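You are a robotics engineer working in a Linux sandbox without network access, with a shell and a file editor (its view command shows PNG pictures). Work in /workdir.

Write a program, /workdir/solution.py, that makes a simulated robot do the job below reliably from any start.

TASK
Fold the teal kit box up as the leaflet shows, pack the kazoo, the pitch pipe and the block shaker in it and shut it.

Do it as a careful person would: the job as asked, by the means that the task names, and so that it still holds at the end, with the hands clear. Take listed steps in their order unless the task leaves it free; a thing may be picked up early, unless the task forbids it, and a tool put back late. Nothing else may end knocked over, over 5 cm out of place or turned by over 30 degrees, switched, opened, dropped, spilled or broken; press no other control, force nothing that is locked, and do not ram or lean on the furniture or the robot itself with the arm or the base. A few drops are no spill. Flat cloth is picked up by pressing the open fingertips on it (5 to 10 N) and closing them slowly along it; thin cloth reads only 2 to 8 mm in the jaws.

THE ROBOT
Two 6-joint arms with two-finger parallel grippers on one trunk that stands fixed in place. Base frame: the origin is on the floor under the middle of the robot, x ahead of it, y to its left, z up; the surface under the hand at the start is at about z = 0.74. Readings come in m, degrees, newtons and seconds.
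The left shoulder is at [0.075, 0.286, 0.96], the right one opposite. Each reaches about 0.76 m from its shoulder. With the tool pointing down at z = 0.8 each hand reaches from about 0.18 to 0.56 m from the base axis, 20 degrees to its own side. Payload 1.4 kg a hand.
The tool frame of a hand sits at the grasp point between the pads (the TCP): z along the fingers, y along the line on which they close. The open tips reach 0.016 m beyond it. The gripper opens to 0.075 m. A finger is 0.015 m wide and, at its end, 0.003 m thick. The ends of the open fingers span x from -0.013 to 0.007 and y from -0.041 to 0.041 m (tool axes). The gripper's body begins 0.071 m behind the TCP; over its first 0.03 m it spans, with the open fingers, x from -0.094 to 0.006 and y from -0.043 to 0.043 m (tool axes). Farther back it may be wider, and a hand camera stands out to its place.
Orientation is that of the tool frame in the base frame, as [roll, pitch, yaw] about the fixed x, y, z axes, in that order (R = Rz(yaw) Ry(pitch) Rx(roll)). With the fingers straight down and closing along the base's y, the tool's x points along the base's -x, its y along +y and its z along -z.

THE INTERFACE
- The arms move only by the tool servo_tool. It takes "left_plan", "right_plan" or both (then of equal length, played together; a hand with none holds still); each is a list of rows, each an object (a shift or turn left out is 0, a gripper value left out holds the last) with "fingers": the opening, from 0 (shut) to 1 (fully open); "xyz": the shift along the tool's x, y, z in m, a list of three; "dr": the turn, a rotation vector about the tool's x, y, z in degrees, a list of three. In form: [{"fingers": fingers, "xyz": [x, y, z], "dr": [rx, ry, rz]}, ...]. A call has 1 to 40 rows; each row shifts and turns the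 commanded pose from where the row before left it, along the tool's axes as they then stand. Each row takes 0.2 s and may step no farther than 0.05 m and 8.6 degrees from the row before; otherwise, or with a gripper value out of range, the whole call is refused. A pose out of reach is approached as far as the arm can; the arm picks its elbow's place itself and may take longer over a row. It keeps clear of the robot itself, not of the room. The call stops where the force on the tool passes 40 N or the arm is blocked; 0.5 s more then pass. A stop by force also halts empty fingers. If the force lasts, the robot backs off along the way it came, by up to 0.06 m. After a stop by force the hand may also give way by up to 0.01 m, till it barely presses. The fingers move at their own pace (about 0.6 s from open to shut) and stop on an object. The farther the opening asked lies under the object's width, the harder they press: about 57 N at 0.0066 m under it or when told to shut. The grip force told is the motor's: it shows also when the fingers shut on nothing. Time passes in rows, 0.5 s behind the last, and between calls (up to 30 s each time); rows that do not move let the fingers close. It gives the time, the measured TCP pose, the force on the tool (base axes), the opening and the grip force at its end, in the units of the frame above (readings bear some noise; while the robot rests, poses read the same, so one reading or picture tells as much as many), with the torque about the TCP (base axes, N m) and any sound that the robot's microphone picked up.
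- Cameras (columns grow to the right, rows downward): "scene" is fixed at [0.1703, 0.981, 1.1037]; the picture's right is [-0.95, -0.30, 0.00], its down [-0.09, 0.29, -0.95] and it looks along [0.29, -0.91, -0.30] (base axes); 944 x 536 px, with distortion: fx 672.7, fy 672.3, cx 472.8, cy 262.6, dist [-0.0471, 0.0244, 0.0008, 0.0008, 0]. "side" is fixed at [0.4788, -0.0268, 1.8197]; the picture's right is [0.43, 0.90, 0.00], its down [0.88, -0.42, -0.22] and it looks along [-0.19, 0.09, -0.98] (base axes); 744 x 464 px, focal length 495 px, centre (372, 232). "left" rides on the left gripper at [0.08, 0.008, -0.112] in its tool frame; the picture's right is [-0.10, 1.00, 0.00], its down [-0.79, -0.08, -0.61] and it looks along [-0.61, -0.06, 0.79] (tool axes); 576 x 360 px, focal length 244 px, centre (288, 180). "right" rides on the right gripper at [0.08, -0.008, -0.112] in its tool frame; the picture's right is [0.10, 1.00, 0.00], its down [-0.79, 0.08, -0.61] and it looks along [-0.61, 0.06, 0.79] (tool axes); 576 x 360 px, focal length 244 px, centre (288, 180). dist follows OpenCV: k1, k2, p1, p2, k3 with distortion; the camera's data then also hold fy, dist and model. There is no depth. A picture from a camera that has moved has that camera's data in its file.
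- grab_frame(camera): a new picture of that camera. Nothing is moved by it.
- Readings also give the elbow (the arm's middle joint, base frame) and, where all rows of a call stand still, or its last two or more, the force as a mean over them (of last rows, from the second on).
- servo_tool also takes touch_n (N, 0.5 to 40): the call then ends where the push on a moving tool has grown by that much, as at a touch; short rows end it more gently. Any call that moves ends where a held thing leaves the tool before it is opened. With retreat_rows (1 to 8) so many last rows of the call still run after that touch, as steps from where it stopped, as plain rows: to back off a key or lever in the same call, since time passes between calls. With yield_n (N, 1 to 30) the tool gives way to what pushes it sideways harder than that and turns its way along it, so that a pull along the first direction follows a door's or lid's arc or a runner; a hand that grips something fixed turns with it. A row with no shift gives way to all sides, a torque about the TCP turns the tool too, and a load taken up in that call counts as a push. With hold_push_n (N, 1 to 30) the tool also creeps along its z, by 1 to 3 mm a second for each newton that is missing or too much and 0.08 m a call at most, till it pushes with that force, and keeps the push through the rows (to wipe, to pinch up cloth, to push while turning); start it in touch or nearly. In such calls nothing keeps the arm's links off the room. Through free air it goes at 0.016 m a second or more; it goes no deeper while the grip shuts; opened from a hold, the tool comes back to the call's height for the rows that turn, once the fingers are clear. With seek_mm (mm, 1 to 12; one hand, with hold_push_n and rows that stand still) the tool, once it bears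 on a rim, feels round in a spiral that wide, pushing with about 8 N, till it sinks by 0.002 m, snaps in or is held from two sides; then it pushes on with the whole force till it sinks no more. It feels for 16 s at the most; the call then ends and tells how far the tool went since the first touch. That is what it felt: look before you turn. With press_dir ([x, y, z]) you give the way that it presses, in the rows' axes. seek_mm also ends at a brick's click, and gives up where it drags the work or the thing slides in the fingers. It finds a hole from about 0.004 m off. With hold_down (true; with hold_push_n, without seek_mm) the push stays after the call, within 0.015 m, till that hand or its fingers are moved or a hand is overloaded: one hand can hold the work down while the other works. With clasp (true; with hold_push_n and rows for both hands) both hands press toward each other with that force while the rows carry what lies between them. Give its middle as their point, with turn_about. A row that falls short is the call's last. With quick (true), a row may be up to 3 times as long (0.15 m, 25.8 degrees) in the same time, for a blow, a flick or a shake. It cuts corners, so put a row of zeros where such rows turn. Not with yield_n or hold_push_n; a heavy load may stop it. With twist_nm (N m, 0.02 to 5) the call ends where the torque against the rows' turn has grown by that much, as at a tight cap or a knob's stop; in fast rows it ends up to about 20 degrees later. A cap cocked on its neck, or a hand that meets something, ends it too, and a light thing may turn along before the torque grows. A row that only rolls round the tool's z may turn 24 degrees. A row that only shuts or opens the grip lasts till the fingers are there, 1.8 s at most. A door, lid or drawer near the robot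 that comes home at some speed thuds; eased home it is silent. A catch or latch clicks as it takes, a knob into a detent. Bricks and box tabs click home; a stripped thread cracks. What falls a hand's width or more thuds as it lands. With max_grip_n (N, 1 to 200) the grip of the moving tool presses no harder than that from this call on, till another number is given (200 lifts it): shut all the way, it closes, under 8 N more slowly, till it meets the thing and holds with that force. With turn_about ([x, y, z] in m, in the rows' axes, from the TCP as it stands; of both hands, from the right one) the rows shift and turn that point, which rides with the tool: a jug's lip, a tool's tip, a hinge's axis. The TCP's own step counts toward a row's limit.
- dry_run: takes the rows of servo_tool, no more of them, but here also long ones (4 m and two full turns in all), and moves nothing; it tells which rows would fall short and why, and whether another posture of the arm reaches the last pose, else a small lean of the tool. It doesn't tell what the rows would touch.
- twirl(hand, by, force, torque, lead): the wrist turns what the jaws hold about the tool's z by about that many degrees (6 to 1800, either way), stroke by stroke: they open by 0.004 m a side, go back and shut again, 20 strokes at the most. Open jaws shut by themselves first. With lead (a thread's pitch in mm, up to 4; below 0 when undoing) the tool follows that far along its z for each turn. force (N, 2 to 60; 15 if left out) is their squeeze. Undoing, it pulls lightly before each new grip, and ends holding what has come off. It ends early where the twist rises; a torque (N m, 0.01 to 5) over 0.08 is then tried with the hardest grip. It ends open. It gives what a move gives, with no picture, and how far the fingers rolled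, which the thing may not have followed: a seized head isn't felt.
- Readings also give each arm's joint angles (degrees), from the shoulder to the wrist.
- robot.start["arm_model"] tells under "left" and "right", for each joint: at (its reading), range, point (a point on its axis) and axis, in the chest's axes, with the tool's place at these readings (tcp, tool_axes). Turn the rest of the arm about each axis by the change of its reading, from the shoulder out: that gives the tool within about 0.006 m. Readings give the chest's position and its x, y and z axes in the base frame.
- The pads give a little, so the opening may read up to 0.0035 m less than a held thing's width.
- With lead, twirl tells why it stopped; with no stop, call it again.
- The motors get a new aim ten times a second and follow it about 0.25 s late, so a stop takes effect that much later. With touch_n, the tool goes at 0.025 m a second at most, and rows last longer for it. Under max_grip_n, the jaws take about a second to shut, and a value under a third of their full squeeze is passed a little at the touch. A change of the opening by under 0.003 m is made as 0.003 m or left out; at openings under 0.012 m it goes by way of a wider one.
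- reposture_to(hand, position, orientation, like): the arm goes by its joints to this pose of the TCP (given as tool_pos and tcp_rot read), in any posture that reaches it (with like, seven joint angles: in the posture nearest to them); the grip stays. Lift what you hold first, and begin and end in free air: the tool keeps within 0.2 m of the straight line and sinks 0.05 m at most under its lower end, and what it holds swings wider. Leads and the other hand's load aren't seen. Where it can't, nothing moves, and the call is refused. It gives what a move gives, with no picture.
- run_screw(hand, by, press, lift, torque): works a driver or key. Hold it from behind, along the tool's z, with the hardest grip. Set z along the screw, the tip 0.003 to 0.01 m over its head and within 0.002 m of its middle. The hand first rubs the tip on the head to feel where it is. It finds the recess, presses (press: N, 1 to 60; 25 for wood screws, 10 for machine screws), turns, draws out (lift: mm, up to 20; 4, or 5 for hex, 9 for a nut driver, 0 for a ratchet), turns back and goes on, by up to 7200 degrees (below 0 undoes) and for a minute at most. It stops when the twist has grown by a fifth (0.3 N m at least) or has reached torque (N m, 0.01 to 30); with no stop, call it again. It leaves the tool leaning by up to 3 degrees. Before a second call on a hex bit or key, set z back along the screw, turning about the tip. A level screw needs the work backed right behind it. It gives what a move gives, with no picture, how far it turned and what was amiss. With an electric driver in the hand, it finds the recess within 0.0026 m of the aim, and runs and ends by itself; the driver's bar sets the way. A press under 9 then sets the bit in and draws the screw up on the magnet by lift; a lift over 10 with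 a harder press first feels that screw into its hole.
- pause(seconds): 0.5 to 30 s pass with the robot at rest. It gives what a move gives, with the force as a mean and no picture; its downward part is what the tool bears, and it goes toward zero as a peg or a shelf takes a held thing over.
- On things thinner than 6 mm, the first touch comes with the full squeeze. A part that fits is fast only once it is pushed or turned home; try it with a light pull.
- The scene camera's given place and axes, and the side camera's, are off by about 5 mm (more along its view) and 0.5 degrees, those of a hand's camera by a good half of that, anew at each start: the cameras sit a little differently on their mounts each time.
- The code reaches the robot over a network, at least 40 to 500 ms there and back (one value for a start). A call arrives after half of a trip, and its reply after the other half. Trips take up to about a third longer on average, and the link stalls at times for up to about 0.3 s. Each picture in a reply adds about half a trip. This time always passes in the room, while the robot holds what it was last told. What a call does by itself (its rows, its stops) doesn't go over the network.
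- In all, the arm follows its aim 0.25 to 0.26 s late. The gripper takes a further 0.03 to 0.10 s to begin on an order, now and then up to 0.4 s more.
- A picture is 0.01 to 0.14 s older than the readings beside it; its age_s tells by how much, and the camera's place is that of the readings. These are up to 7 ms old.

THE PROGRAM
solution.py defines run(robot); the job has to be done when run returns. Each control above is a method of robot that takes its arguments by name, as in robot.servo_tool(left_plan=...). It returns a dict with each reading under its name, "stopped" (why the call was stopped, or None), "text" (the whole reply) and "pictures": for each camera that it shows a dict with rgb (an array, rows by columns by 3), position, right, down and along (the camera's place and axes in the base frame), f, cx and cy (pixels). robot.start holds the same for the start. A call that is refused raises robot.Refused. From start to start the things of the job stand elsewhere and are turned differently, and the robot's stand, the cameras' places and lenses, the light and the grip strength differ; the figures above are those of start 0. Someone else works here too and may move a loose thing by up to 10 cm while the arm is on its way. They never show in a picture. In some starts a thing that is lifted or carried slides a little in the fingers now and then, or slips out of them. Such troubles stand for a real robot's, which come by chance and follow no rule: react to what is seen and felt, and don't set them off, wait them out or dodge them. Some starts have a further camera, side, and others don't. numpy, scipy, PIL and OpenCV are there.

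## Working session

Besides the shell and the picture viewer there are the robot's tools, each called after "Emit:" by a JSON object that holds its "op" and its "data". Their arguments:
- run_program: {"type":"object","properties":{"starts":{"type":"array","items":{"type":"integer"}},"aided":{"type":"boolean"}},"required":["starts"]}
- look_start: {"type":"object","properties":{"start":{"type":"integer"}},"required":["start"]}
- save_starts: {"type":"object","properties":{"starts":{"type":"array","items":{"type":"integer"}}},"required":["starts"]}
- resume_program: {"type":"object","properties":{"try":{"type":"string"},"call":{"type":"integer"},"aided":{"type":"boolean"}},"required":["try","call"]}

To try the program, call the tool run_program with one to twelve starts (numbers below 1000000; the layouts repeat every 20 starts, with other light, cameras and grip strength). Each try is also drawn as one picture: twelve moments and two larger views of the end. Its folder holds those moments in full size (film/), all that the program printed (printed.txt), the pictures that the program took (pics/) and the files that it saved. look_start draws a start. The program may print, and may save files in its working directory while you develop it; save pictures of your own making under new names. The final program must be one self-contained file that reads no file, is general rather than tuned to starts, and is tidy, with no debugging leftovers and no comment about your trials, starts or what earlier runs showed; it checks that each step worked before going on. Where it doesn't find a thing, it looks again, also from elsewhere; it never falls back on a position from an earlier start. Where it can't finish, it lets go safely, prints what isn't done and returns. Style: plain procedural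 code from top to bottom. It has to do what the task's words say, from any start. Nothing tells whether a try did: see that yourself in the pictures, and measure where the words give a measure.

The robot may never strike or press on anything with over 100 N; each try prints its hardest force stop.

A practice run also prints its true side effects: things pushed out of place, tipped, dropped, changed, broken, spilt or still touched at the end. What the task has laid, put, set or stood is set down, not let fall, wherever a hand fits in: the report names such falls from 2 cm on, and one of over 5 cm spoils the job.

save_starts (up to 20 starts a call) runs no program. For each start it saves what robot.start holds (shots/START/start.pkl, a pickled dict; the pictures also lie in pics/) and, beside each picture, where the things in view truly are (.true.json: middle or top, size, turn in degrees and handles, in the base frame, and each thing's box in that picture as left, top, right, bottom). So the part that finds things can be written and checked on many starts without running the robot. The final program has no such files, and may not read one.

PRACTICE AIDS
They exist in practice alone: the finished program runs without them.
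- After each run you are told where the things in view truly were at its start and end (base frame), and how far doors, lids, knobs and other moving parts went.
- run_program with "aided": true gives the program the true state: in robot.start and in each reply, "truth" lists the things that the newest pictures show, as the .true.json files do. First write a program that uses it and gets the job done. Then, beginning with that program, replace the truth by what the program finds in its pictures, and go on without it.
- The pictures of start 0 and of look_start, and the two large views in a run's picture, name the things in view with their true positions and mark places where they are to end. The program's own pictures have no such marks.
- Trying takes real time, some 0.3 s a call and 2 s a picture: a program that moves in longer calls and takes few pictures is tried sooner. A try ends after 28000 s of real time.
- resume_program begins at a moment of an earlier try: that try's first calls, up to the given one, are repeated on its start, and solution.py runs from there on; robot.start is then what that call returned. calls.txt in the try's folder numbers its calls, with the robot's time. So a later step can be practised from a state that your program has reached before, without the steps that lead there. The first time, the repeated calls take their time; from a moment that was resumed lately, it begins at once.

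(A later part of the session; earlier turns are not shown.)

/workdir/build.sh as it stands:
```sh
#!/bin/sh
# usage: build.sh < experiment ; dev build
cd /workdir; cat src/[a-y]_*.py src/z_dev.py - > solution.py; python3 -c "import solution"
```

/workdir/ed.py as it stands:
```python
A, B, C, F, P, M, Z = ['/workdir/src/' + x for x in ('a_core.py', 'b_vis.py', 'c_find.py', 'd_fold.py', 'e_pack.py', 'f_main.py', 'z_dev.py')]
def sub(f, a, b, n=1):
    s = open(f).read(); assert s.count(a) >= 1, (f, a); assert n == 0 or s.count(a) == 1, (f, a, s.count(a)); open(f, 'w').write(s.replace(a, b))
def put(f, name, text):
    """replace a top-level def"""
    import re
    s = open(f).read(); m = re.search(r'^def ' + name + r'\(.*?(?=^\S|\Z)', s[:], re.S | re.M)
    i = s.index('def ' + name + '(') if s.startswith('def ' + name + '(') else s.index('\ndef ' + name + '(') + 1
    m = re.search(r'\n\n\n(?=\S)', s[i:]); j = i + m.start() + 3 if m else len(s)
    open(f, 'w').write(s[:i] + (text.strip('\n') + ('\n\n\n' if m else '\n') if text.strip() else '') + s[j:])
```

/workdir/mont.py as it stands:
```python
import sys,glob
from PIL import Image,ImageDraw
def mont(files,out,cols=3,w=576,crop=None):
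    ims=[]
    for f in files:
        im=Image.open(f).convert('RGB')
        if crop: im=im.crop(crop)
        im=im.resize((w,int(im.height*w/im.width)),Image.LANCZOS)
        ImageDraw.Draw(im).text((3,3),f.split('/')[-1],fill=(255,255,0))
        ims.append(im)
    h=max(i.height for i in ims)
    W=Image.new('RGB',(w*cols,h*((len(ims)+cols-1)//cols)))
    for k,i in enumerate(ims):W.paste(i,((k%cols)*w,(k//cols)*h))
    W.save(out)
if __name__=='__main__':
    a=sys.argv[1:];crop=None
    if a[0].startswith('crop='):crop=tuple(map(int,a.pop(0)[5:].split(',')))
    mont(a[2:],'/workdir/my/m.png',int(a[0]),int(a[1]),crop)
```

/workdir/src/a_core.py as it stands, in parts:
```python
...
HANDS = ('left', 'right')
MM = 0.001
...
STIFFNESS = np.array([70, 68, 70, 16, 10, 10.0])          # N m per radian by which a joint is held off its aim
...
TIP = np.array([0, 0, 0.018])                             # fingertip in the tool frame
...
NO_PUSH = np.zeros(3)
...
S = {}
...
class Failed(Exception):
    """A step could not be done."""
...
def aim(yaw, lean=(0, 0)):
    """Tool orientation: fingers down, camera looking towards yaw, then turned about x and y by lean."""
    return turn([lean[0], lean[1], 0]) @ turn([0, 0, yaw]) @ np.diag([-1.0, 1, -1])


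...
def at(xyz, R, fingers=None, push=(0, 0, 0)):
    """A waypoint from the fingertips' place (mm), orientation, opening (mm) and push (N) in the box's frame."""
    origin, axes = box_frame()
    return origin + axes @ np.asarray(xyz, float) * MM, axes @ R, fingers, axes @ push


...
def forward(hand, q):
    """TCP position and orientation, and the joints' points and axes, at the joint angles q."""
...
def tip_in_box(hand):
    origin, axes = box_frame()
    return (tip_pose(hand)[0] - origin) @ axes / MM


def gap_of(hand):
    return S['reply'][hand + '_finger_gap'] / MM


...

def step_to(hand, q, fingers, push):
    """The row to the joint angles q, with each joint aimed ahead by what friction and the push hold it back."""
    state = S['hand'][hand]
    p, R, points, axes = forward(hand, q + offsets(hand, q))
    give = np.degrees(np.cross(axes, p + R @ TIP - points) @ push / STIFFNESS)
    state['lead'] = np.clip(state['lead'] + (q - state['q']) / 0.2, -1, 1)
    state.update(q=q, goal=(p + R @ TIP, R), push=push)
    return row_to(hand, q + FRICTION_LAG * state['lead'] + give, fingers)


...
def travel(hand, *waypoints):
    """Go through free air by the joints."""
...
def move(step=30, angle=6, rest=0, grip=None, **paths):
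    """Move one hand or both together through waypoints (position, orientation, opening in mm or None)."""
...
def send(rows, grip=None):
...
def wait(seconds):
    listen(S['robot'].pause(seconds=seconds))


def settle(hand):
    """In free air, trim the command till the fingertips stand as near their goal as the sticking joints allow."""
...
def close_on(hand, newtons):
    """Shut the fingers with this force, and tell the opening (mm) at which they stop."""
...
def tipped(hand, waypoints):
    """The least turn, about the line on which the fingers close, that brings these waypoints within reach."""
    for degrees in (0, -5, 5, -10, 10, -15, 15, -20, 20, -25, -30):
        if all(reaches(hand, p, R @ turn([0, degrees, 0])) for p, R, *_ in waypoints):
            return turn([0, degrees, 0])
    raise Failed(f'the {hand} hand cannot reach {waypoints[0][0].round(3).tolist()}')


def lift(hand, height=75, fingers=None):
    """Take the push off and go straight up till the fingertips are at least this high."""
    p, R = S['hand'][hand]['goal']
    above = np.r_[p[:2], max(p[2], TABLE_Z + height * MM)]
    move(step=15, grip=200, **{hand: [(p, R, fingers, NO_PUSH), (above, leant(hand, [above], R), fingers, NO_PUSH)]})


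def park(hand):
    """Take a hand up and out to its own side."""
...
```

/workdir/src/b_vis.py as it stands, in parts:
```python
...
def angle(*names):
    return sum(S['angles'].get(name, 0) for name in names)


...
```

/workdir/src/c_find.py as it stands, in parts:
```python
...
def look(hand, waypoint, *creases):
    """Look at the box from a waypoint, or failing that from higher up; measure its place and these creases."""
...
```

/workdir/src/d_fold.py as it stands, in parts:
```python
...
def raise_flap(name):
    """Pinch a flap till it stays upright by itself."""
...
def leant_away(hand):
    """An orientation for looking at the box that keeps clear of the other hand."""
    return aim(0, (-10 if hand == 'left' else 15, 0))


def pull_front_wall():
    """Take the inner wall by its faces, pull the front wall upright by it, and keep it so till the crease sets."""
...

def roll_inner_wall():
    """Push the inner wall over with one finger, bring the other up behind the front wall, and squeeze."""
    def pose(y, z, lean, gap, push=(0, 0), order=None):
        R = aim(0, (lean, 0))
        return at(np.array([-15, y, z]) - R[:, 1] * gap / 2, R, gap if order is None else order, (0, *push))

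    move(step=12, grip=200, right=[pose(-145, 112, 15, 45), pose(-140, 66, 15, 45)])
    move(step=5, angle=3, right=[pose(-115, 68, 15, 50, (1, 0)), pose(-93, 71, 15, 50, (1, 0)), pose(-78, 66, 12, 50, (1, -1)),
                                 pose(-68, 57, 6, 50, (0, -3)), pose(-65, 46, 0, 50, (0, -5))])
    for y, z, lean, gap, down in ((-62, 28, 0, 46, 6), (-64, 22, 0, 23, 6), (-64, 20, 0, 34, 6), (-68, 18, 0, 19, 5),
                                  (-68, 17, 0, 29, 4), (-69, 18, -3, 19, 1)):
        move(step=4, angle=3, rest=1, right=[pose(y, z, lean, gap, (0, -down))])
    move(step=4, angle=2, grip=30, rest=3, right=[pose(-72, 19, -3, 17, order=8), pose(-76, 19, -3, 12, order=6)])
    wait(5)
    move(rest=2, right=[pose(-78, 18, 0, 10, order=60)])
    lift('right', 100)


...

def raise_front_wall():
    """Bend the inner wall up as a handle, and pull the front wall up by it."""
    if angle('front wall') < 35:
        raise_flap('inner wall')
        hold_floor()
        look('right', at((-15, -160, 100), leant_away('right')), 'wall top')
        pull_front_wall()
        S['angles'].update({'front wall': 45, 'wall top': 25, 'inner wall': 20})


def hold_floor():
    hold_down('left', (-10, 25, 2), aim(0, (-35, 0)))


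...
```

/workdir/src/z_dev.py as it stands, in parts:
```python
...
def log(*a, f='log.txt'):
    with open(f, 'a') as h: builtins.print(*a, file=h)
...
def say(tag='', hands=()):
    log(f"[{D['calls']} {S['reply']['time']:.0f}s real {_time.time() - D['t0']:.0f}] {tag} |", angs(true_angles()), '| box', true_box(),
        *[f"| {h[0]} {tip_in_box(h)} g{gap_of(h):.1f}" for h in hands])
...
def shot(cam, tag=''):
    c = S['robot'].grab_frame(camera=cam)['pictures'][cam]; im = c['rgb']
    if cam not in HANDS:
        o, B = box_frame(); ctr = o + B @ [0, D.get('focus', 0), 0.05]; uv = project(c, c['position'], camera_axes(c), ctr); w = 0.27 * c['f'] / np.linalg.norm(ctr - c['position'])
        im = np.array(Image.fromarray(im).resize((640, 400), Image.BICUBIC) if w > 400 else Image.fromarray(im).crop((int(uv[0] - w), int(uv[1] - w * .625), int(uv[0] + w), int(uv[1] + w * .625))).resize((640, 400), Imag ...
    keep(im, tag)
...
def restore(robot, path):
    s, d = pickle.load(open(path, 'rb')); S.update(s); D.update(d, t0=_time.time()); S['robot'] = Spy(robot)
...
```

View /workdir/my/m.png

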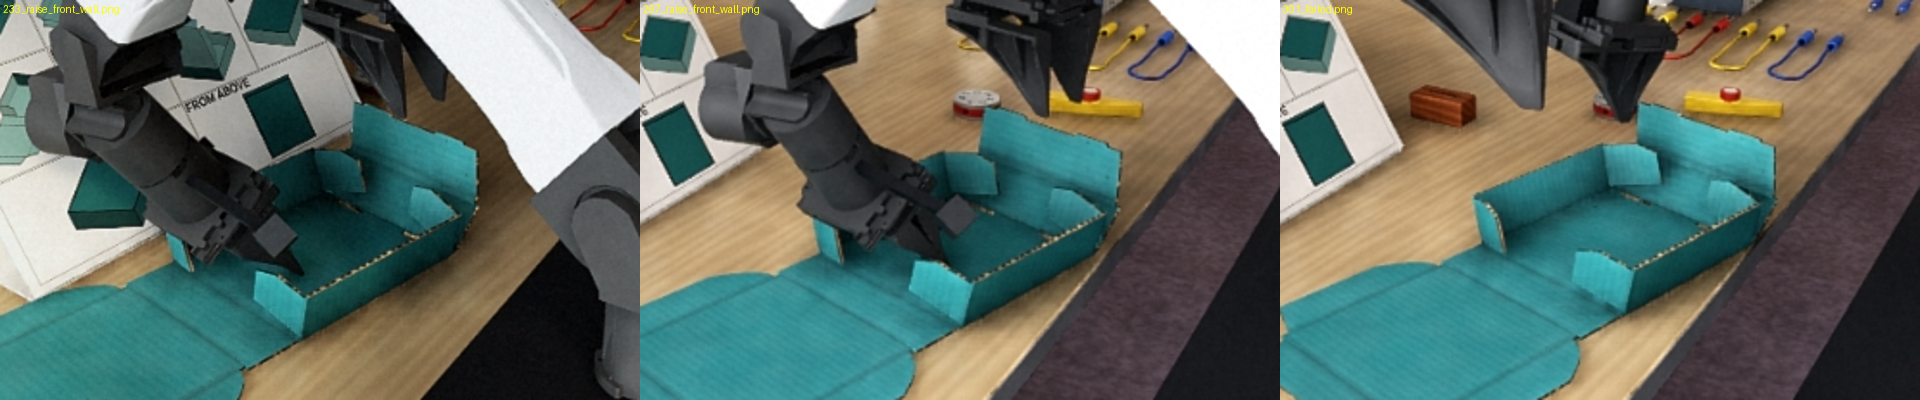

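```bash
cd /workdir && grep "resume [45]" runs/058_*/log.txt
cat > exp059.py <<'EOF'
def hold_side(across):
    def pose(gap, z, push=0):
        return at((across * (81.5 - 4 + gap / 2) if gap > 8 else across * 81.5, 35, z), R, gap, (0, 0, -push))
    R = aim(-90, (-20, 0))
    R = R @ tipped('left', [at((across * 88, 35, z), R) for z in (12, 80)])
    travel('left', pose(36, 80))
    move(step=15, grip=200, left=[pose(36, 48)])
    settle('left')
    move(step=8, left=[pose(36, 12)] + [pose(gap, 12) for gap in (30, 24, 18, 13, 9, 8)])
    g = close_on('left', 35)
    log('  side gap', g)
    move(step=3, left=[(*pose(0, 12, 10)[:2], None, pose(0, 12, 10)[3])])
def free_side():
    p, R = S['hand']['left']['goal']
    move(grip=200, left=[(p, R, None, NO_PUSH)] + [(p, R, 30, NO_PUSH)] * 3)
    lift('left', 80)
def rp(y, z, lean, gap, push=(0, 0), order=None):
    R = aim(0, (lean, 0))
    return at(np.array([-5, y, z]) - R[:, 1] * gap / 2, R, gap if order is None else order, (0, *push))
def exp(robot):
    import glob
    restore(robot, PATH)
    lift('left'); hold_side(1); say('held', HANDS); shot('scene', 'held')
    move(step=12, grip=200, right=[rp(-145, 112, 15, 45), rp(-140, 72, 15, 45)])
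    for w in [rp(-115, 73, 15, 50, (1, 0)), rp(-90, 81, 15, 50, (1, 0)), rp(-70, 77, 12, 50, (1, -1)), rp(-58, 66, 8, 50, (0, -3)), rp(-54, 53, 4, 50, (0, -4))]:
        move(step=5, angle=3, right=[w])
    shot('scene', 'level')
    for y, z, lean, gap, down in ((-54, 44, 0, 50, 6), (-56, 36, 0, 48, 7), (-58, 28, 0, 46, 7), (-64, 22, 0, 23, 6), (-64, 20, 0, 34, 6), (-68, 18, 0, 19, 5), (-68, 17, 0, 29, 4), (-69, 18, -3, 19, 1)):
        move(step=4, angle=3, rest=1, right=[rp(y, z, lean, gap, (0, -down))])
    move(step=4, angle=2, grip=30, rest=3, right=[rp(-72, 19, -3, 17, order=8), rp(-76, 19, -3, 12, order=6)])
    wait(5); say('squeezed', HANDS); shot('scene', 'squeezed')
EOF
(echo "PATH='/workdir/runs/058_start6/st_5.pkl'"; cat exp059.py) | ./build.sh
```

```text
runs/058_start1/log.txt:   resume 4 at 234
runs/058_start1/log.txt:   resume 5 at 307
runs/058_start10/log.txt:   resume 4 at 307
runs/058_start10/log.txt:   resume 5 at 387
runs/058_start13/log.txt:   resume 4 at 178
runs/058_start13/log.txt:   resume 5 at 233
runs/058_start16/log.txt:   resume 4 at 236
runs/058_start16/log.txt:   resume 5 at 319
runs/058_start5/log.txt:   resume 4 at 209
runs/058_start6/log.txt:   resume 4 at 199
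runs/058_start6/log.txt:   resume 5 at 267
```

```bash
cd /workdir && cat >> src/z_dev.py <<'EOF'
def same_start(run, step): return f"/workdir/runs/{run:03d}_start{os.getcwd().split('start')[-1]}/st_{step}.pkl"
EOF
sed -i 's/restore(robot, PATH)/restore(robot, same_start(58, 5))/' exp059.py; ./build.sh < exp059.py; cat > tr.sh <<'EOF'
#!/bin/bash
# compact trace of a run dir
cut -c1-190 $1/trace.txt | sed 's/<[a-z_]*:[0-9]*//; s/| B \[ *\([^]]*\)\]/B \1/; s/  */ /g; s/\. / /g'
EOF
chmod +x tr.sh
```

```text
(no output)
```

Emit:
{"op": "resume_program", "data": {"try": "058_start6", "call": 267, "aided": true}}

```text
start 6: the program ran to its end; ended at 796 s after 15 calls; force stops 0; side effects: wb box inner is still touched; wb box right side is still touched; picture: runs/059_start6/film.png
truly, at the start (base frame, m): teal kit box middle [0.482, 0.163, 0.741], turned 24.0 degrees; kazoo middle [0.415, -0.081, 0.753], turned -4.0 degrees; teal kit box inside top [0.482, 0.164, 0.743], turned 24.0 degrees; pitch pipe middle [0.545, -0.192, 0.749], turned -105.0 degrees; block shaker middle [0.706, -0.077, 0.755], turned 180.0 degrees; teal kit box left side middle [0.387, 0.12, 0.741], turned to 0.0 degrees (shut 90.0, open 0.0); teal kit box left back ear middle [0.343, 0.219, 0.741], turned to 0.0 degrees (shut 90.0, open 0.0); teal kit box left front ear middle [0.433, 0.018, 0.741], turned to -0.0 degrees (shut 90.0, open 0.0); teal kit box back wall middle [0.437, 0.262, 0.741], turned to -0.0 degrees (shut 90.0, open 0.0); teal kit box front wall middle [0.527, 0.063, 0.741], turned to -0.0 degrees (shut 90.0, open 0.0); teal kit box left lid wing middle [0.307, 0.321, 0.741], turned to 0.0 degrees (shut 90.0, open 0.0); teal kit box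 wall top middle [0.538, 0.04, 0.741], turned to -0.0 degrees (shut 90.0, open 0.0); teal kit box inner wall middle [0.548, 0.016, 0.741], turned to 0.0 degrees (shut 90.0, open 0.0); teal kit box lid middle [0.394, 0.357, 0.741], turned to 0.0 degrees (shut 90.0, open 0.0); teal kit box right side middle [0.577, 0.206, 0.741], turned to 0.0 degrees (shut 90.0, open 0.0); teal kit box right back ear middle [0.532, 0.305, 0.741], turned to 0.0 degrees (shut 90.0, open 0.0)
truly, at the end (base frame, m): teal kit box middle [0.411, 0.125, 0.741], turned -15.0 degrees; kazoo middle [0.429, -0.259, 0.753], turned 13.0 degrees; teal kit box inside top [0.411, 0.127, 0.743], turned -15.0 degrees; pitch pipe middle [0.545, -0.192, 0.749], turned -105.0 degrees; block shaker middle [0.706, -0.077, 0.755], turned 180.0 degrees; teal kit box inner wall middle [0.391, 0.054, 0.795], turned to 10.8 degrees (shut 90.0, open 0.0); teal kit box wall top middle [0.385, 0.031, 0.786], turned to 77.0 degrees (shut 90.0, open 0.0); teal kit box right side middle [0.489, 0.103, 0.764], turned to 89.8 degrees (shut 90.0, open 0.0); teal kit box right back ear middle [0.491, 0.198, 0.764], turned to 69.9 degrees (shut 90.0, open 0.0); teal kit box front wall middle [0.386, 0.035, 0.763], turned to 72.1 degrees (shut 90.0, open 0.0); teal kit box left front ear middle [0.334, 0.062, 0.769], turned to 93.0 degrees (shut 90.0, open 0.0); teal kit box right front ear middle [0.439, 0.03, 0.764], turned to 88.5 degrees (shut 90.0, open 0.0); teal kit box back wall middle [0.44, 0.23, 0.741], turned to 0.0 degrees (shut 90.0, open 0.0); teal kit box left side middle [0.328, 0.148, 0.764], turned to 79.9 degrees (shut 90.0, open 0.0); teal kit box left back ear middle [0.375, 0.224, 0.768], turned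 to 84.0 degrees (shut 90.0, open 0.0); teal kit box right lid wing middle [0.559, 0.308, 0.742], turned to 0.0 degrees (shut 90.0, open 0.0)
truly, parts that move: teal kit box left side turns from 90 (shut) to 0 (open) degrees: 0 at the start, 0 to 134.6 on the way, 79.9 at the end; teal kit box left back ear turns from 90 (shut) to 0 (open) degrees: 0 at the start, -0.8 to 143 on the way, 84 at the end; teal kit box left front ear turns from 90 (shut) to 0 (open) degrees: -0 at the start, -0.8 to 139.5 on the way, 93 at the end; teal kit box back wall turns from 90 (shut) to 0 (open) degrees: -0 at the start, -0.1 to -0 on the way, 0 at the end; teal kit box front wall turns from 90 (shut) to 0 (open) degrees: -0 at the start, -0.1 to 84.3 on the way, 72.1 at the end; teal kit box left lid wing turns from 90 (shut) to 0 (open) degrees: 0 at the start, 0 to 0 on the way, 0 at the end; teal kit box wall top turns from 90 (shut) to 0 (open) degrees: -0 at the start, -0.2 to 131.8 on the way, 77 at the end; teal kit box inner wall turns from 90 (shut) to 0 (open) degrees: 0 at the start, -1.2 to 20.7 on the way, 10.8 at the end
```

Emit:
{"op": "resume_program", "data": {"try": "058_start13", "call": 233, "aided": true}}

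```text
start 13: the program ran to its end; ended at 773 s after 17 calls; force stops 0; side effects: wb box inner is still touched; wb box right side is still touched; picture: runs/060_start13/film.png
truly, at the start (base frame, m): teal kit box middle [0.365, 0.103, 0.741], turned -3.0 degrees; kazoo middle [0.323, -0.196, 0.753], turned 91.0 degrees; teal kit box inside top [0.365, 0.104, 0.743], turned -3.0 degrees; pitch pipe middle [0.555, -0.205, 0.749], turned 166.0 degrees; block shaker middle [0.412, -0.341, 0.755], turned -123.0 degrees; teal kit box left side middle [0.261, 0.108, 0.741], turned to 0.0 degrees (shut 90.0, open 0.0); teal kit box front wall middle [0.359, -0.007, 0.741], turned to -0.0 degrees (shut 90.0, open 0.0); teal kit box left front ear middle [0.255, -0.003, 0.741], turned to -0.0 degrees (shut 90.0, open 0.0); teal kit box wall top middle [0.357, -0.032, 0.741], turned to -0.0 degrees (shut 90.0, open 0.0); teal kit box inner wall middle [0.356, -0.058, 0.741], turned to 0.0 degrees (shut 90.0, open 0.0); teal kit box back wall middle [0.371, 0.212, 0.741], turned to -0.0 degrees (shut 90.0, open 0.0); teal kit box right side middle [0.469, 0.097, 0.741], turned to 0.0 degrees (shut 90.0, open 0.0); teal kit box left back ear middle [0.267, 0.217, 0.741], turned to 0.0 degrees (shut 90.0, open 0.0); teal kit box right front ear middle [0.462, -0.015, 0.741], turned to -0.0 degrees (shut 90.0, open 0.0); teal kit box right back ear middle [0.475, 0.205, 0.741], turned to 0.0 degrees (shut 90.0, open 0.0); leaflet middle [0.61, 0.089, 0.873], turned -91.0 degrees
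truly, at the end (base frame, m): teal kit box middle [0.403, 0.139, 0.741], turned -14.0 degrees; kazoo middle [0.323, -0.196, 0.753], turned 91.0 degrees; teal kit box inside top [0.404, 0.141, 0.743], turned -14.0 degrees; pitch pipe middle [0.555, -0.205, 0.749], turned 166.0 degrees; block shaker middle [0.412, -0.341, 0.755], turned -123.0 degrees; teal kit box wall top middle [0.383, 0.056, 0.79], turned to 17.8 degrees (shut 90.0, open 0.0); teal kit box inner wall middle [0.389, 0.079, 0.791], turned to 76.5 degrees (shut 90.0, open 0.0); teal kit box front wall middle [0.383, 0.055, 0.764], turned to 90.5 degrees (shut 90.0, open 0.0); teal kit box right side middle [0.483, 0.119, 0.764], turned to 90.0 degrees (shut 90.0, open 0.0); teal kit box right back ear middle [0.481, 0.213, 0.764], turned to 73.4 degrees (shut 90.0, open 0.0); teal kit box left front ear middle [0.328, 0.08, 0.769], turned to 105.9 degrees (shut 90.0, open 0.0); teal kit box right front ear middle [0.435, 0.045, 0.764], turned to 90.0 degrees (shut 90.0, open 0.0); teal kit box back wall middle [0.43, 0.245, 0.741], turned to 0.0 degrees (shut 90.0, open 0.0); teal kit box left side middle [0.32, 0.16, 0.764], turned to 79.7 degrees (shut 90.0, open 0.0); teal kit box left back ear middle [0.365, 0.236, 0.768], turned to 86.9 degrees (shut 90.0, open 0.0); leaflet middle [0.633, 0.08, 0.873], turned -97.0 degrees
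truly, parts that move: teal kit box left side turns from 90 (shut) to 0 (open) degrees: 0 at the start, 0 to 134.5 on the way, 79.7 at the end; teal kit box front wall turns from 90 (shut) to 0 (open) degrees: -0 at the start, -0.1 to 90.6 on the way, 90.5 at the end; teal kit box left front ear turns from 90 (shut) to 0 (open) degrees: -0 at the start, -0.6 to 139.8 on the way, 105.9 at the end; teal kit box wall top turns from 90 (shut) to 0 (open) degrees: -0 at the start, -0.2 to 26 on the way, 17.8 at the end; teal kit box inner wall turns from 90 (shut) to 0 (open) degrees: 0 at the start, -3.3 to 136.5 on the way, 76.5 at the end; teal kit box back wall turns from 90 (shut) to 0 (open) degrees: -0 at the start, -0.1 to 0.1 on the way, 0 at the end; teal kit box right side turns from 90 (shut) to 0 (open) degrees: 0 at the start, 0 to 124.5 on the way, 90 at the end; teal kit box left back ear turns from 90 (shut) to 0 (open) degrees: 0 at the start, -0.6 to 147 on the way, 86.9 at the end
```

```bash
cd /workdir; for d in 059_start6 060_start13; do echo "## $d"; cat runs/$d/log.txt | cut -c1-200; ./tr.sh runs/$d; done; python3 mont.py 3 640 runs/059_start6/v/* runs/060_start13/v/*
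```

```text
## 059_start6
  side gap 2.2
[274 786s real 17] held | nS77 nBE84 nFE83 FW47 WT33 IW4 fS90 fBE70 fFE87 | box [411. 125. -15.] | l [81.5 35.  10.3] g2.2 | r [ -12.5 -116.9  104.7] g45.1
   TEXT right hand out of reach, approached as far as the arm can: row 2 (row 2: the arm would meet the other arm; short by 0.005 m and 1.0 degrees)
ERR Failed('a move was cut short (out of reach)') ['exp:move(step=5, angle=3, right=[w])', 'move:play({hand: solve(hand, poses[hand] + poses[hand][-1:] * rest) for han', 'play:send({hand: [step_to(han
[281 796s real 35] end | nS80 nBE84 nFE93 FW72 WT77 IW11 fS90 fBE70 fFE88 | box [411. 125. -15.]
268 774s lift:336 | B 412 125 -16 | l[-6.6 24 72.4] g0.0/37 F[-1 -1 -2.] 
269 778s travel:221 | B 412 125 -16 | l[95.2 34.6 78.5] g36.1/0 F[-8 0 -1.] 
270 779s hold_side:1607 | B 412 125 -16 | l[95.8 34.5 49 ] g36.1/0 F[0 1 2.] 
271 782s hold_side:1609 | fS79 B 407 128 -17 | l[83 34.7 12.7] g9.0/0 F[ 4 -1 0.] 
272 784s close_on:285 | fS90 B 411 125 -15 | l[82.3 35 12.4] g2.2/31 F[ 3 1 -1.] 
273 785s close_on:285 | B 411 125 -15 | l[82.3 35 12.4] g2.2/31 F[ 2 0 -1.] 
274 786s hold_side:1612 | B 411 125 -15 | l[81.5 35 10.3] g2.2/31 F[ 5 0 10.] 
276 789s | B 411 125 -15 | r[ -4.1 -161.2 66.5] g45.1/0 F[-1 -1 2.] 
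277 791s | FW50 WT45 IW5 B 411 125 -15 | r[ -3.5 -137.1 66.6] g50.1/0 F[-2 -3 -0.] 
278 792s | FW62 WT52 IW6 fFE88 B 411 125 -15 | r[ -4.5 -112.5 74.3] g50.1/0 F[-2 -3 -1.] 
279 794s | FW69 WT63 IW7 B 411 125 -15 | r[ -4.6 -95.5 68.9] g50.1/0 F[-2 -3 0.] 
280 795s | nS79 nFE91 FW72 WT75 IW10 fFE88 B 411 125 -15 | r[ -4.5 -85.7 58.6] g50.1/0 F[-5 -8 2.] 
281 796s | nS80 nFE93 WT77 B 411 125 -15 | r[ -4.6 -84 56.4] g50.1/0 F[-2 -4 2.] 
## 060_start13
  side gap 2.2
[240 758s real 22] held | nS76 FW48 nFE83 WT10 IW28 fS90 nBE87 fFE87 fBE73 | box [403. 139. -14.] | l [80.2 35.6 10.7] g2.2 | r [ -12.6 -118.2  105.1] g45.4
   TEXT right hand out of reach, approached as far as the arm can: row 2 (row 2: the arm would meet the other arm; short by 0.007 m and 2.0 degrees)
ERR Failed('a move was cut short (out of reach)') ['exp:move(step=4, angle=3, rest=1, right=[rp(y, z, lean, gap, (0, -down))])', 'move:play({hand: solve(hand, poses[hand] + poses[hand][-1:] * rest) fo
[249 772s real 44] end | nS80 FW91 nFE106 WT18 IW76 fS90 nBE87 fFE90 fBE73 | box [403. 139. -14.]
234 740s lift:336 | fBE73 B 406 139 -14 | l[-7.6 24.5 73.8] g0.0/38 F[-1 0 -0.] 
235 744s travel:221 | B 406 139 -14 | l[95.3 36.5 78.4] g35.8/0 F[-8 1 -0.] 
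236 746s hold_side:1607 | B 406 139 -14 | l[95.3 35.7 49.4] g35.8/0 F[-0 0 1.] 
237 754s hold_side:1609 | fS80 B 399 142 -15 | l[82 35.1 12 ] g8.3/0 F[ 4 1 -1.] 
238 756s close_on:285 | fS90 fFE87 B 403 139 -14 | l[81.5 35.2 12.1] g2.2/33 F[5 1 0.] 
239 757s close_on:285 | B 403 139 -14 | l[81.5 35.2 12.1] g2.2/33 F[5 1 0.] 
240 758s hold_side:1612 | B 403 139 -14 | l[80.2 35.6 10.7] g2.2/32 F[ 3 1 10.] 
242 762s | B 403 139 -14 | r[ -6.8 -163 65.8] g45.4/0 F[-1 -3 1.] 
243 764s | FW54 WT12 IW35 B 403 139 -14 | r[ -6.2 -138.1 68.7] g50.2/0 F[ 1 -1 1.] 
244 766s | FW68 WT12 IW39 fFE88 B 403 139 -14 | r[ -6.4 -114.4 75.3] g50.2/0 F[-2 -4 -1.] 
245 768s | FW75 nFE85 WT14 IW51 B 403 139 -14 | r[ -6.4 -97.2 69.9] g50.2/0 F[-3 -5 0.] 
246 769s | WT18 IW73 B 403 139 -14 | r[ -6.1 -89.2 56.8] g50.2/0 F[-4 -7 2.] 
247 770s | nS77 FW87 nFE101 fFE89 B 403 139 -14 | r[ -6.3 -78 51.1] g50.6/0 F[-4 -4 5.] 
249 772s | nS80 FW91 nFE106 IW76 B 403 139 -14 | r[ -6.1 -75 46.9] g50.6/0 F[-3 -5 4.] 
```

View /workdir/my/m.png

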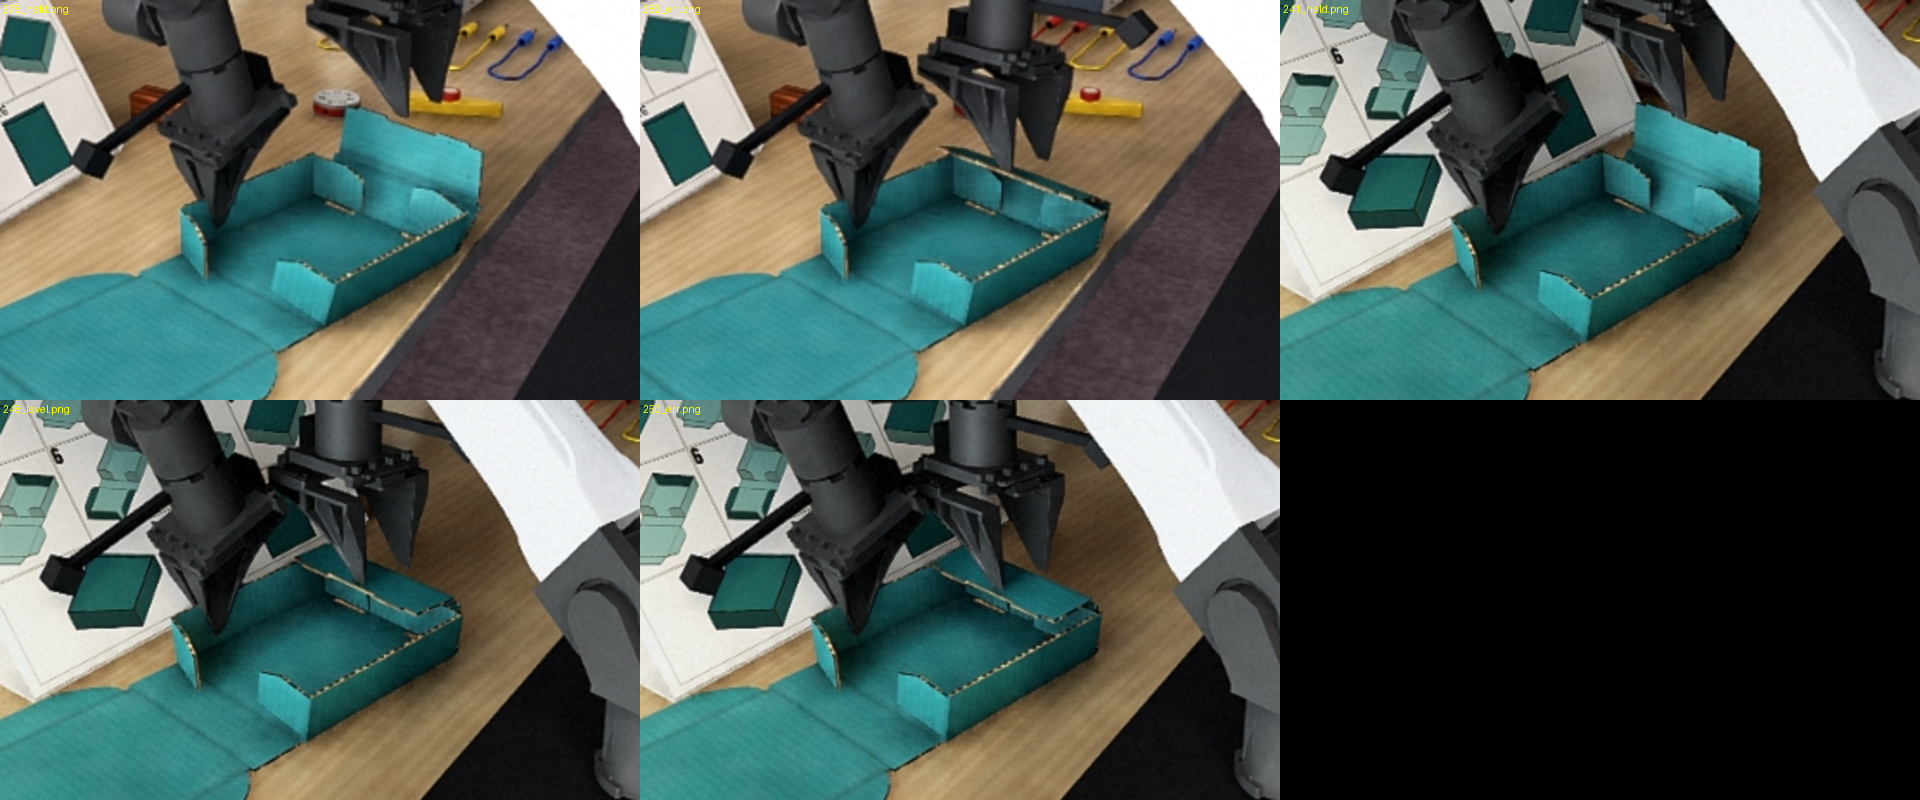

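```bash
cd /workdir && sed -i 's/aim(-90, (-20, 0))/aim(-90, (-34, 0))/; s/, 35, z)/, 38, z)/g; s/np.array(\[-5, y, z\])/np.array([-15, y, z])/' exp059.py && ./build.sh < exp059.py
```

```text
(no output)
```

Emit:
{"op": "resume_program", "data": {"try": "058_start6", "call": 267, "aided": true}}

```text
start 6: the program ran to its end; ended at 805 s after 22 calls; force stops 0; side effects: wb box front is still touched; wb box inner is still touched; wb box right side is still touched; picture: runs/061_start6/film.png
truly, at the start (base frame, m): teal kit box middle [0.482, 0.163, 0.741], turned 24.0 degrees; kazoo middle [0.415, -0.081, 0.753], turned -4.0 degrees; teal kit box inside top [0.482, 0.164, 0.743], turned 24.0 degrees; pitch pipe middle [0.545, -0.192, 0.749], turned -105.0 degrees; block shaker middle [0.706, -0.077, 0.755], turned 180.0 degrees; teal kit box left side middle [0.387, 0.12, 0.741], turned to 0.0 degrees (shut 90.0, open 0.0); teal kit box left back ear middle [0.343, 0.219, 0.741], turned to 0.0 degrees (shut 90.0, open 0.0); teal kit box left front ear middle [0.433, 0.018, 0.741], turned to -0.0 degrees (shut 90.0, open 0.0); teal kit box back wall middle [0.437, 0.262, 0.741], turned to -0.0 degrees (shut 90.0, open 0.0); teal kit box front wall middle [0.527, 0.063, 0.741], turned to -0.0 degrees (shut 90.0, open 0.0); teal kit box left lid wing middle [0.307, 0.321, 0.741], turned to 0.0 degrees (shut 90.0, open 0.0); teal kit box wall top middle [0.538, 0.04, 0.741], turned to -0.0 degrees (shut 90.0, open 0.0); teal kit box inner wall middle [0.548, 0.016, 0.741], turned to 0.0 degrees (shut 90.0, open 0.0); teal kit box lid middle [0.394, 0.357, 0.741], turned to 0.0 degrees (shut 90.0, open 0.0); teal kit box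 right side middle [0.577, 0.206, 0.741], turned to 0.0 degrees (shut 90.0, open 0.0); teal kit box right back ear middle [0.532, 0.305, 0.741], turned to 0.0 degrees (shut 90.0, open 0.0)
truly, at the end (base frame, m): teal kit box middle [0.409, 0.125, 0.742], turned -15.0 degrees; kazoo middle [0.429, -0.259, 0.753], turned 13.0 degrees; teal kit box inside top [0.41, 0.127, 0.744], turned -15.0 degrees; pitch pipe middle [0.545, -0.192, 0.749], turned -105.0 degrees; block shaker middle [0.706, -0.077, 0.755], turned 180.0 degrees; teal kit box wall top middle [0.387, 0.046, 0.788], turned to 83.6 degrees (shut 90.0, open 0.0); teal kit box inner wall middle [0.39, 0.055, 0.767], turned to 78.0 degrees (shut 90.0, open 0.0); teal kit box front wall middle [0.386, 0.042, 0.765], turned to 90.6 degrees (shut 90.0, open 0.0); teal kit box left front ear middle [0.336, 0.059, 0.766], turned to 90.9 degrees (shut 90.0, open 0.0); teal kit box right back ear middle [0.489, 0.199, 0.764], turned to 69.7 degrees (shut 90.0, open 0.0); teal kit box right side middle [0.488, 0.104, 0.765], turned to 89.7 degrees (shut 90.0, open 0.0); teal kit box right front ear middle [0.439, 0.031, 0.765], turned to 91.2 degrees (shut 90.0, open 0.0); teal kit box back wall middle [0.438, 0.23, 0.741], turned to 0.4 degrees (shut 90.0, open 0.0); teal kit box left side middle [0.33, 0.147, 0.765], turned to 89.2 degrees (shut 90.0, open 0.0); teal kit box left back ear middle [0.377, 0.223, 0.764], turned to 84.0 degrees (shut 90.0, open 0.0); teal kit box right lid wing middle [0.557, 0.309, 0.742], turned to 0.0 degrees (shut 90.0, open 0.0)
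truly, parts that move: teal kit box left side turns from 90 (shut) to 0 (open) degrees: 0 at the start, 0 to 92.2 on the way, 89.2 at the end; teal kit box left back ear turns from 90 (shut) to 0 (open) degrees: 0 at the start, 0 to 84 on the way, 84 at the end; teal kit box left front ear turns from 90 (shut) to 0 (open) degrees: -0 at the start, -0 to 102.5 on the way, 90.9 at the end; teal kit box back wall turns from 90 (shut) to 0 (open) degrees: -0 at the start, -0 to 0.4 on the way, 0.4 at the end; teal kit box front wall turns from 90 (shut) to 0 (open) degrees: -0 at the start, -0 to 90.6 on the way, 90.6 at the end; teal kit box left lid wing turns from 90 (shut) to 0 (open) degrees: 0 at the start, 0 to 0 on the way, 0 at the end; teal kit box wall top turns from 90 (shut) to 0 (open) degrees: -0 at the start, -0 to 92.2 on the way, 83.6 at the end; teal kit box inner wall turns from 90 (shut) to 0 (open) degrees: 0 at the start, 0 to 78 on the way, 78 at the end
```

Emit:
{"op": "resume_program", "data": {"try": "058_start13", "call": 233, "aided": true}}

```text
start 13: the program ran to its end; ended at 792 s after 26 calls; force stops 0; side effects: wb box front is still touched; wb box roll is still touched; wb box inner is still touched; wb box right side is still touched; picture: runs/062_start13/film.png
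truly, at the start (base frame, m): teal kit box middle [0.365, 0.103, 0.741], turned -3.0 degrees; kazoo middle [0.323, -0.196, 0.753], turned 91.0 degrees; teal kit box inside top [0.365, 0.104, 0.743], turned -3.0 degrees; pitch pipe middle [0.555, -0.205, 0.749], turned 166.0 degrees; block shaker middle [0.412, -0.341, 0.755], turned -123.0 degrees; teal kit box left side middle [0.261, 0.108, 0.741], turned to 0.0 degrees (shut 90.0, open 0.0); teal kit box front wall middle [0.359, -0.007, 0.741], turned to -0.0 degrees (shut 90.0, open 0.0); teal kit box left front ear middle [0.255, -0.003, 0.741], turned to -0.0 degrees (shut 90.0, open 0.0); teal kit box wall top middle [0.357, -0.032, 0.741], turned to -0.0 degrees (shut 90.0, open 0.0); teal kit box inner wall middle [0.356, -0.058, 0.741], turned to 0.0 degrees (shut 90.0, open 0.0); teal kit box back wall middle [0.371, 0.212, 0.741], turned to -0.0 degrees (shut 90.0, open 0.0); teal kit box right side middle [0.469, 0.097, 0.741], turned to 0.0 degrees (shut 90.0, open 0.0); teal kit box left back ear middle [0.267, 0.217, 0.741], turned to 0.0 degrees (shut 90.0, open 0.0); teal kit box right front ear middle [0.462, -0.015, 0.741], turned to -0.0 degrees (shut 90.0, open 0.0); teal kit box right back ear middle [0.475, 0.205, 0.741], turned to 0.0 degrees (shut 90.0, open 0.0); leaflet middle [0.61, 0.089, 0.873], turned -91.0 degrees
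truly, at the end (base frame, m): teal kit box middle [0.402, 0.135, 0.744], turned -14.0 degrees; kazoo middle [0.323, -0.196, 0.753], turned 91.0 degrees; teal kit box inside top [0.402, 0.137, 0.746], turned -14.0 degrees; pitch pipe middle [0.555, -0.205, 0.749], turned 166.0 degrees; block shaker middle [0.412, -0.341, 0.755], turned -123.0 degrees; teal kit box front wall middle [0.382, 0.049, 0.768], turned to 86.5 degrees (shut 90.0, open 0.0); teal kit box inner wall middle [0.386, 0.065, 0.783], turned to 129.1 degrees (shut 90.0, open 0.0); teal kit box wall top middle [0.382, 0.048, 0.793], turned to 1.3 degrees (shut 90.0, open 0.0); teal kit box left front ear middle [0.331, 0.066, 0.77], turned to 89.3 degrees (shut 90.0, open 0.0); teal kit box right back ear middle [0.479, 0.21, 0.764], turned to 73.4 degrees (shut 90.0, open 0.0); teal kit box right side middle [0.481, 0.116, 0.765], turned to 91.2 degrees (shut 90.0, open 0.0); teal kit box right front ear middle [0.434, 0.042, 0.766], turned to 89.5 degrees (shut 90.0, open 0.0); teal kit box left side middle [0.322, 0.154, 0.769], turned to 88.0 degrees (shut 90.0, open 0.0); teal kit box back wall middle [0.427, 0.241, 0.744], turned to 1.0 degrees (shut 90.0, open 0.0); teal kit box left back ear middle [0.367, 0.231, 0.768], turned to 86.9 degrees (shut 90.0, open 0.0); leaflet middle [0.633, 0.08, 0.873], turned -97.0 degrees
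truly, parts that move: teal kit box left side turns from 90 (shut) to 0 (open) degrees: 0 at the start, 0 to 88 on the way, 88 at the end; teal kit box front wall turns from 90 (shut) to 0 (open) degrees: -0 at the start, -0 to 91.3 on the way, 86.5 at the end; teal kit box left front ear turns from 90 (shut) to 0 (open) degrees: -0 at the start, -0 to 105.4 on the way, 89.3 at the end; teal kit box wall top turns from 90 (shut) to 0 (open) degrees: -0 at the start, -0 to 29.3 on the way, 1.3 at the end; teal kit box inner wall turns from 90 (shut) to 0 (open) degrees: 0 at the start, 0 to 130.6 on the way, 129.1 at the end; teal kit box back wall turns from 90 (shut) to 0 (open) degrees: -0 at the start, -0 to 1 on the way, 1 at the end; teal kit box right side turns from 90 (shut) to 0 (open) degrees: 0 at the start, 0 to 91.4 on the way, 91.2 at the end; teal kit box left back ear turns from 90 (shut) to 0 (open) degrees: 0 at the start, 0 to 87 on the way, 86.9 at the end
```

```bash
cd /workdir; for d in $(ls runs | tail -2); do echo "## $d"; cat runs/$d/log.txt | cut -c1-200; ./tr.sh runs/$d | tail -n +8; done
```

```text
## 061_start6
  side gap 2.2
[274 786s real 14] held | nS77 nBE84 nFE83 FW47 WT33 IW4 fS90 fBE70 fFE87 | box [409. 125. -15.] | l [79.4 37.2  8.4] g2.2 | r [ -12.5 -116.9  104.7] g45.1
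   TEXT stopped in row 3 (right hand): the held thing left the tool; the commanded pose is now the measured one
ERR Failed('a move was cut short (stopped in row 3 (right hand): the held thing left the tool; the commanded pose is now the measured one)') ['exp:move(step=4, angle=3, rest=1, right=[rp(y, z, lean, g
[288 804s real 46] end | nS89 nBE84 nFE91 FW91 WT84 IW78 fS90 fBE70 fFE91 | box [409. 125. -15.]
276 789s | B 409 125 -15 | r[ -13.4 -161.5 66.5] g45.1/0 F[-2 -1 2.] 
277 790s | FW51 WT46 IW5 B 409 125 -15 | r[ -13.3 -137.3 66.5] g50.1/0 F[-2 -4 1.] 
278 792s | FW62 WT52 IW6 fFE88 B 409 125 -15 | r[ -14.2 -112 74.8] g50.1/0 F[-3 -5 -1.] 
279 794s | FW69 WT64 IW8 B 409 125 -15 | r[-14.6 -95.2 68.9] g50.1/0 F[-3 -7 0.] 
280 795s | nS79 nFE92 FW72 WT74 IW10 fFE88 B 409 125 -15 | r[-14.5 -85.2 58.9] g50.1/0 F[-2 -3 2.] 
281 796s | nS86 nFE100 FW76 WT86 IW12 B 409 125 -15 | r[-14.6 -78.1 47.1] g50.1/0 F[-3 -5 3.] 
283 798s | nS91 nFE102 FW79 WT92 IW15 fFE91 B 409 125 -15 | r[-15.2 -76.3 39.5] g50.1/0 F[-2 -4 4.] 
284 799s | nS92 WT88 IW23 fS90 B 409 125 -15 | r[-14.3 -74.9 36.1] g47.3/1 F[0 1 8.] 
285 800s | FW80 WT87 IW25 B 409 125 -15 | r[-14.1 -74.4 34.8] g47.3/0 F[ 2 4 12.] 
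286 802s | FW88 WT54 IW71 fFE90 B 409 125 -15 | r[-14.6 -77.8 34.4] g25.2/10 F[ 1 1 12.] 
287 803s | nS89 nFE89 FW86 WT80 IW58 B 409 125 -15 | r[-11.7 -78.9 22.4] g34.2/1 F[-0 1 4.] 
288 804s | nFE91 FW91 WT84 IW78 fFE91 B 409 125 -15 | r[-13.2 -79.9 20.4] g16.8/42 F[ 0 -1 2.] stopped in row 3 (right hand): the held thing left the tool; the commanded pose is 
## 062_start13
  side gap 2.2
[240 758s real 20] held | nS76 FW48 nFE83 WT10 IW28 fS90 nBE87 fFE87 fBE73 | box [404. 138. -14.] | l [79.9 38.6  9.6] g2.2 | r [ -12.6 -118.2  105.1] g45.4
[258 791s real 73] squeezed | nS88 FW86 nFE89 WT1 IW129 BW1 fS91 nBE87 fFE90 fBE73 | box [402. 135. -14.] | l [79.2 36.4  9.9] g2.2 | r [-14.4 -79.1   7.9] g34.2
242 761s | B 404 138 -14 | r[ -16 -163.1 66.7] g45.4/0 F[1 0 1.] 
243 763s | FW54 WT12 IW37 B 404 138 -14 | r[ -16.3 -137.4 68.2] g50.2/0 F[-2 -3 -0.] 
244 765s | FW68 WT12 IW40 fFE88 B 404 138 -14 | r[ -15.5 -115 74.6] g50.2/0 F[-3 -4 0.] 
245 767s | FW77 nFE86 WT14 IW50 B 404 138 -14 | r[-15.7 -95.8 69.4] g50.2/0 F[-3 -5 0.] 
246 768s | WT18 IW72 B 404 138 -14 | r[-15.7 -88.8 57.3] g50.2/0 F[ 1 -1 2.] 
247 770s | nS77 FW89 nFE101 IW72 fFE90 B 404 138 -14 | r[-15.8 -78 51.1] g50.6/0 F[-0 -1 3.] 
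249 772s | nS79 FW91 nFE104 IW76 B 404 138 -14 | r[-15.8 -76.1 47.5] g50.6/0 F[-2 -4 6.] 
250 774s | nS81 FW91 nFE105 WT19 IW78 fFE106 B 404 138 -14 | r[-15.3 -74.3 44.3] g47.4/0 F[ 1 -0 11.] 
251 775s | nS85 FW89 nFE89 WT23 IW113 fFE90 B 404 138 -14 | r[-14.6 -80 14.4] g47.4/1 F[-0 1 3.] 
252 777s | nS86 FW90 WT29 IW126 B 403 136 -13 | r[-13.8 -80.1 6.5] g24.0/11 F[0 2 0.] 
253 779s | FW89 WT22 IW119 B 403 136 -13 | r[-12 -78.8 2.5] g34.2/1 F[ 3 8 -1.] 
254 780s | FW90 WT12 IW131 B 403 136 -13 | r[-13.7 -78.3 2.7] g29.1/52 F[-4 -6 1.] 
255 782s | FW86 WT2 IW126 B 402 135 -13 | r[-12.3 -78.5 4.3] g34.6/50 F[ 4 7 -0.] 
256 784s | nS88 FW87 WT0 IW130 BW1 fS91 B 402 135 -14 | r[-15.5 -78.9 6.8] g33.9/47 F[-3 -6 -2.] 
257 786s | IW129 B 402 135 -14 | r[-14.4 -78.8 7.9] g34.2/32 F[ 3 7 -5.] 
258 791s | WT1 B 402 135 -14 
```

```bash
cd /workdir
cat > /tmp/e1.py <<'EOF'
exec(open('/workdir/ed.py').read())
sub(A, """def step_to(hand, q, fingers, push):""", """def softness(hand):
    \"\"\"By how many mm the fingertips give way upward for each newton.\"\"\"
    p, R, points, axes = forward(hand, S['hand'][hand]['q'])
    return np.sum(np.cross(axes, p + R @ TIP - points)[:, 2] ** 2 / STIFFNESS) / MM


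def step_to(hand, q, fingers, push):""")
put(F, 'roll_inner_wall', '''
def hold_side():
    """Take the far side by its faces with the left hand, which sets it upright, and press the box down by it."""
    def pose(gap, z=12):
        return at((77.5 + max(gap, 8) / 2, 38, z), R, gap)

    R = aim(-90, (-34, 0))
    R = R @ tipped('left', [pose(36, z) for z in (12, 80)])
    travel('left', pose(36, 80))
    move(step=15, grip=200, left=[pose(36, 48)])
    settle('left')
    move(step=8, left=[pose(gap) for gap in (36, 30, 24, 18, 13, 8)])
    if not 0.7 < close_on('left', 35) < 6:
        raise Failed("the fingers missed the box's side")
    move(left=[at((81.5, 38, 12), R, None, (0, 0, -10))])


def roll_inner_wall():
    """Push the inner wall over the ears with one finger, bring the other up behind the front wall, and squeeze.

    The front wall stays short of upright meanwhile, or it would lever the ears into the inner wall's way.
    """
    def pose(y, z, lean=0, gap=50, lowest=None):
        R = aim(0, (lean, 0))
        push = 0 if lowest is None else (z - lowest) / softness('right')
        return at(np.array([-15, y, z]) - R[:, 1] * gap / 2, R, gap, (0, 0, -push))

    def squeeze(gap, newtons=25):
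        send({'right': [{'fingers': gap / 75}] * 3}, newtons)

    move(step=12, grip=200, right=[pose(-145, 112, 15), pose(-140, 72, 15)])
    move(step=5, angle=3, right=[pose(-115, 73, 15), pose(-90, 81, 15), pose(-70, 76, 12), pose(-60, 66, 8, lowest=58),
                                 pose(-58, 53, 4, lowest=42)])
    for y, lowest in ((-58, 24), (-63, 20), (-53, 18), (-66, 16), (-51, 12), (-64, 10)):
        move(step=2, angle=2, rest=2, right=[pose(y, 46, lowest=lowest)])
        if tip_in_box('right')[2] < 38:
            break
    else:
        raise Failed('the inner wall does not pass the ears')
    move(step=3, rest=1, right=[pose(-61, 30, gap=44, lowest=19)])
    for gap in (34, 25, 17):
        squeeze(gap)
        if tip_in_box('right')[2] > 24:
            squeeze(gap + 9)
    move(step=4, right=[(*pose(-83, 17, gap=0)[:2], None, NO_PUSH)])
    squeeze(4, 30)
    wait(5)
    if gap_of('right') > 14:
        raise Failed('the inner wall does not fold flat against the ears')
    squeeze(50, 200)
    lift('right', 100)
''')
put(F, 'hold_floor', '')
put(F, 'raise_front_wall', '''
def raise_front_wall():
    """Bend the inner wall up as a handle, and pull the front wall up by it."""
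    if angle('front wall') < 35:
        raise_flap('inner wall')
        hold_side()
        look('right', at((-15, -160, 100), leant_away('right')), 'wall top', 'inner wall')
        pull_front_wall()
        S['angles'].update({'front wall': 45, 'wall top': 25, 'inner wall': 20})
''')
sub(F, """        hold_floor()
    roll_inner_wall()
    park('left')
""", """        hold_side()
    roll_inner_wall()
    lift('left', 80, 30)
    park('left')
""")
sub(A, """    move(step=15, grip=200, **{hand: [(p, R, fingers, NO_PUSH), (above""", """    opening = [] if fingers is None else [(p, R, fingers, NO_PUSH)] * 2
    move(step=15, grip=200, **{hand: [(p, R, fingers, NO_PUSH), *opening, (above""")
EOF
python3 /tmp/e1.py
cat > exp063.py <<'EOF'
def exp(robot):
    restore(robot, same_start(58, 5))
    lift('left')
    S['robot'] = S['robot']
    global STEPS, begin
    begin = lambda robot: None
    STEPS = STEPS[6:7]
    log('soft', softness('right'))
    STEPS[0][1]()
EOF
./build.sh < exp063.py
```

```text
(no output)
```

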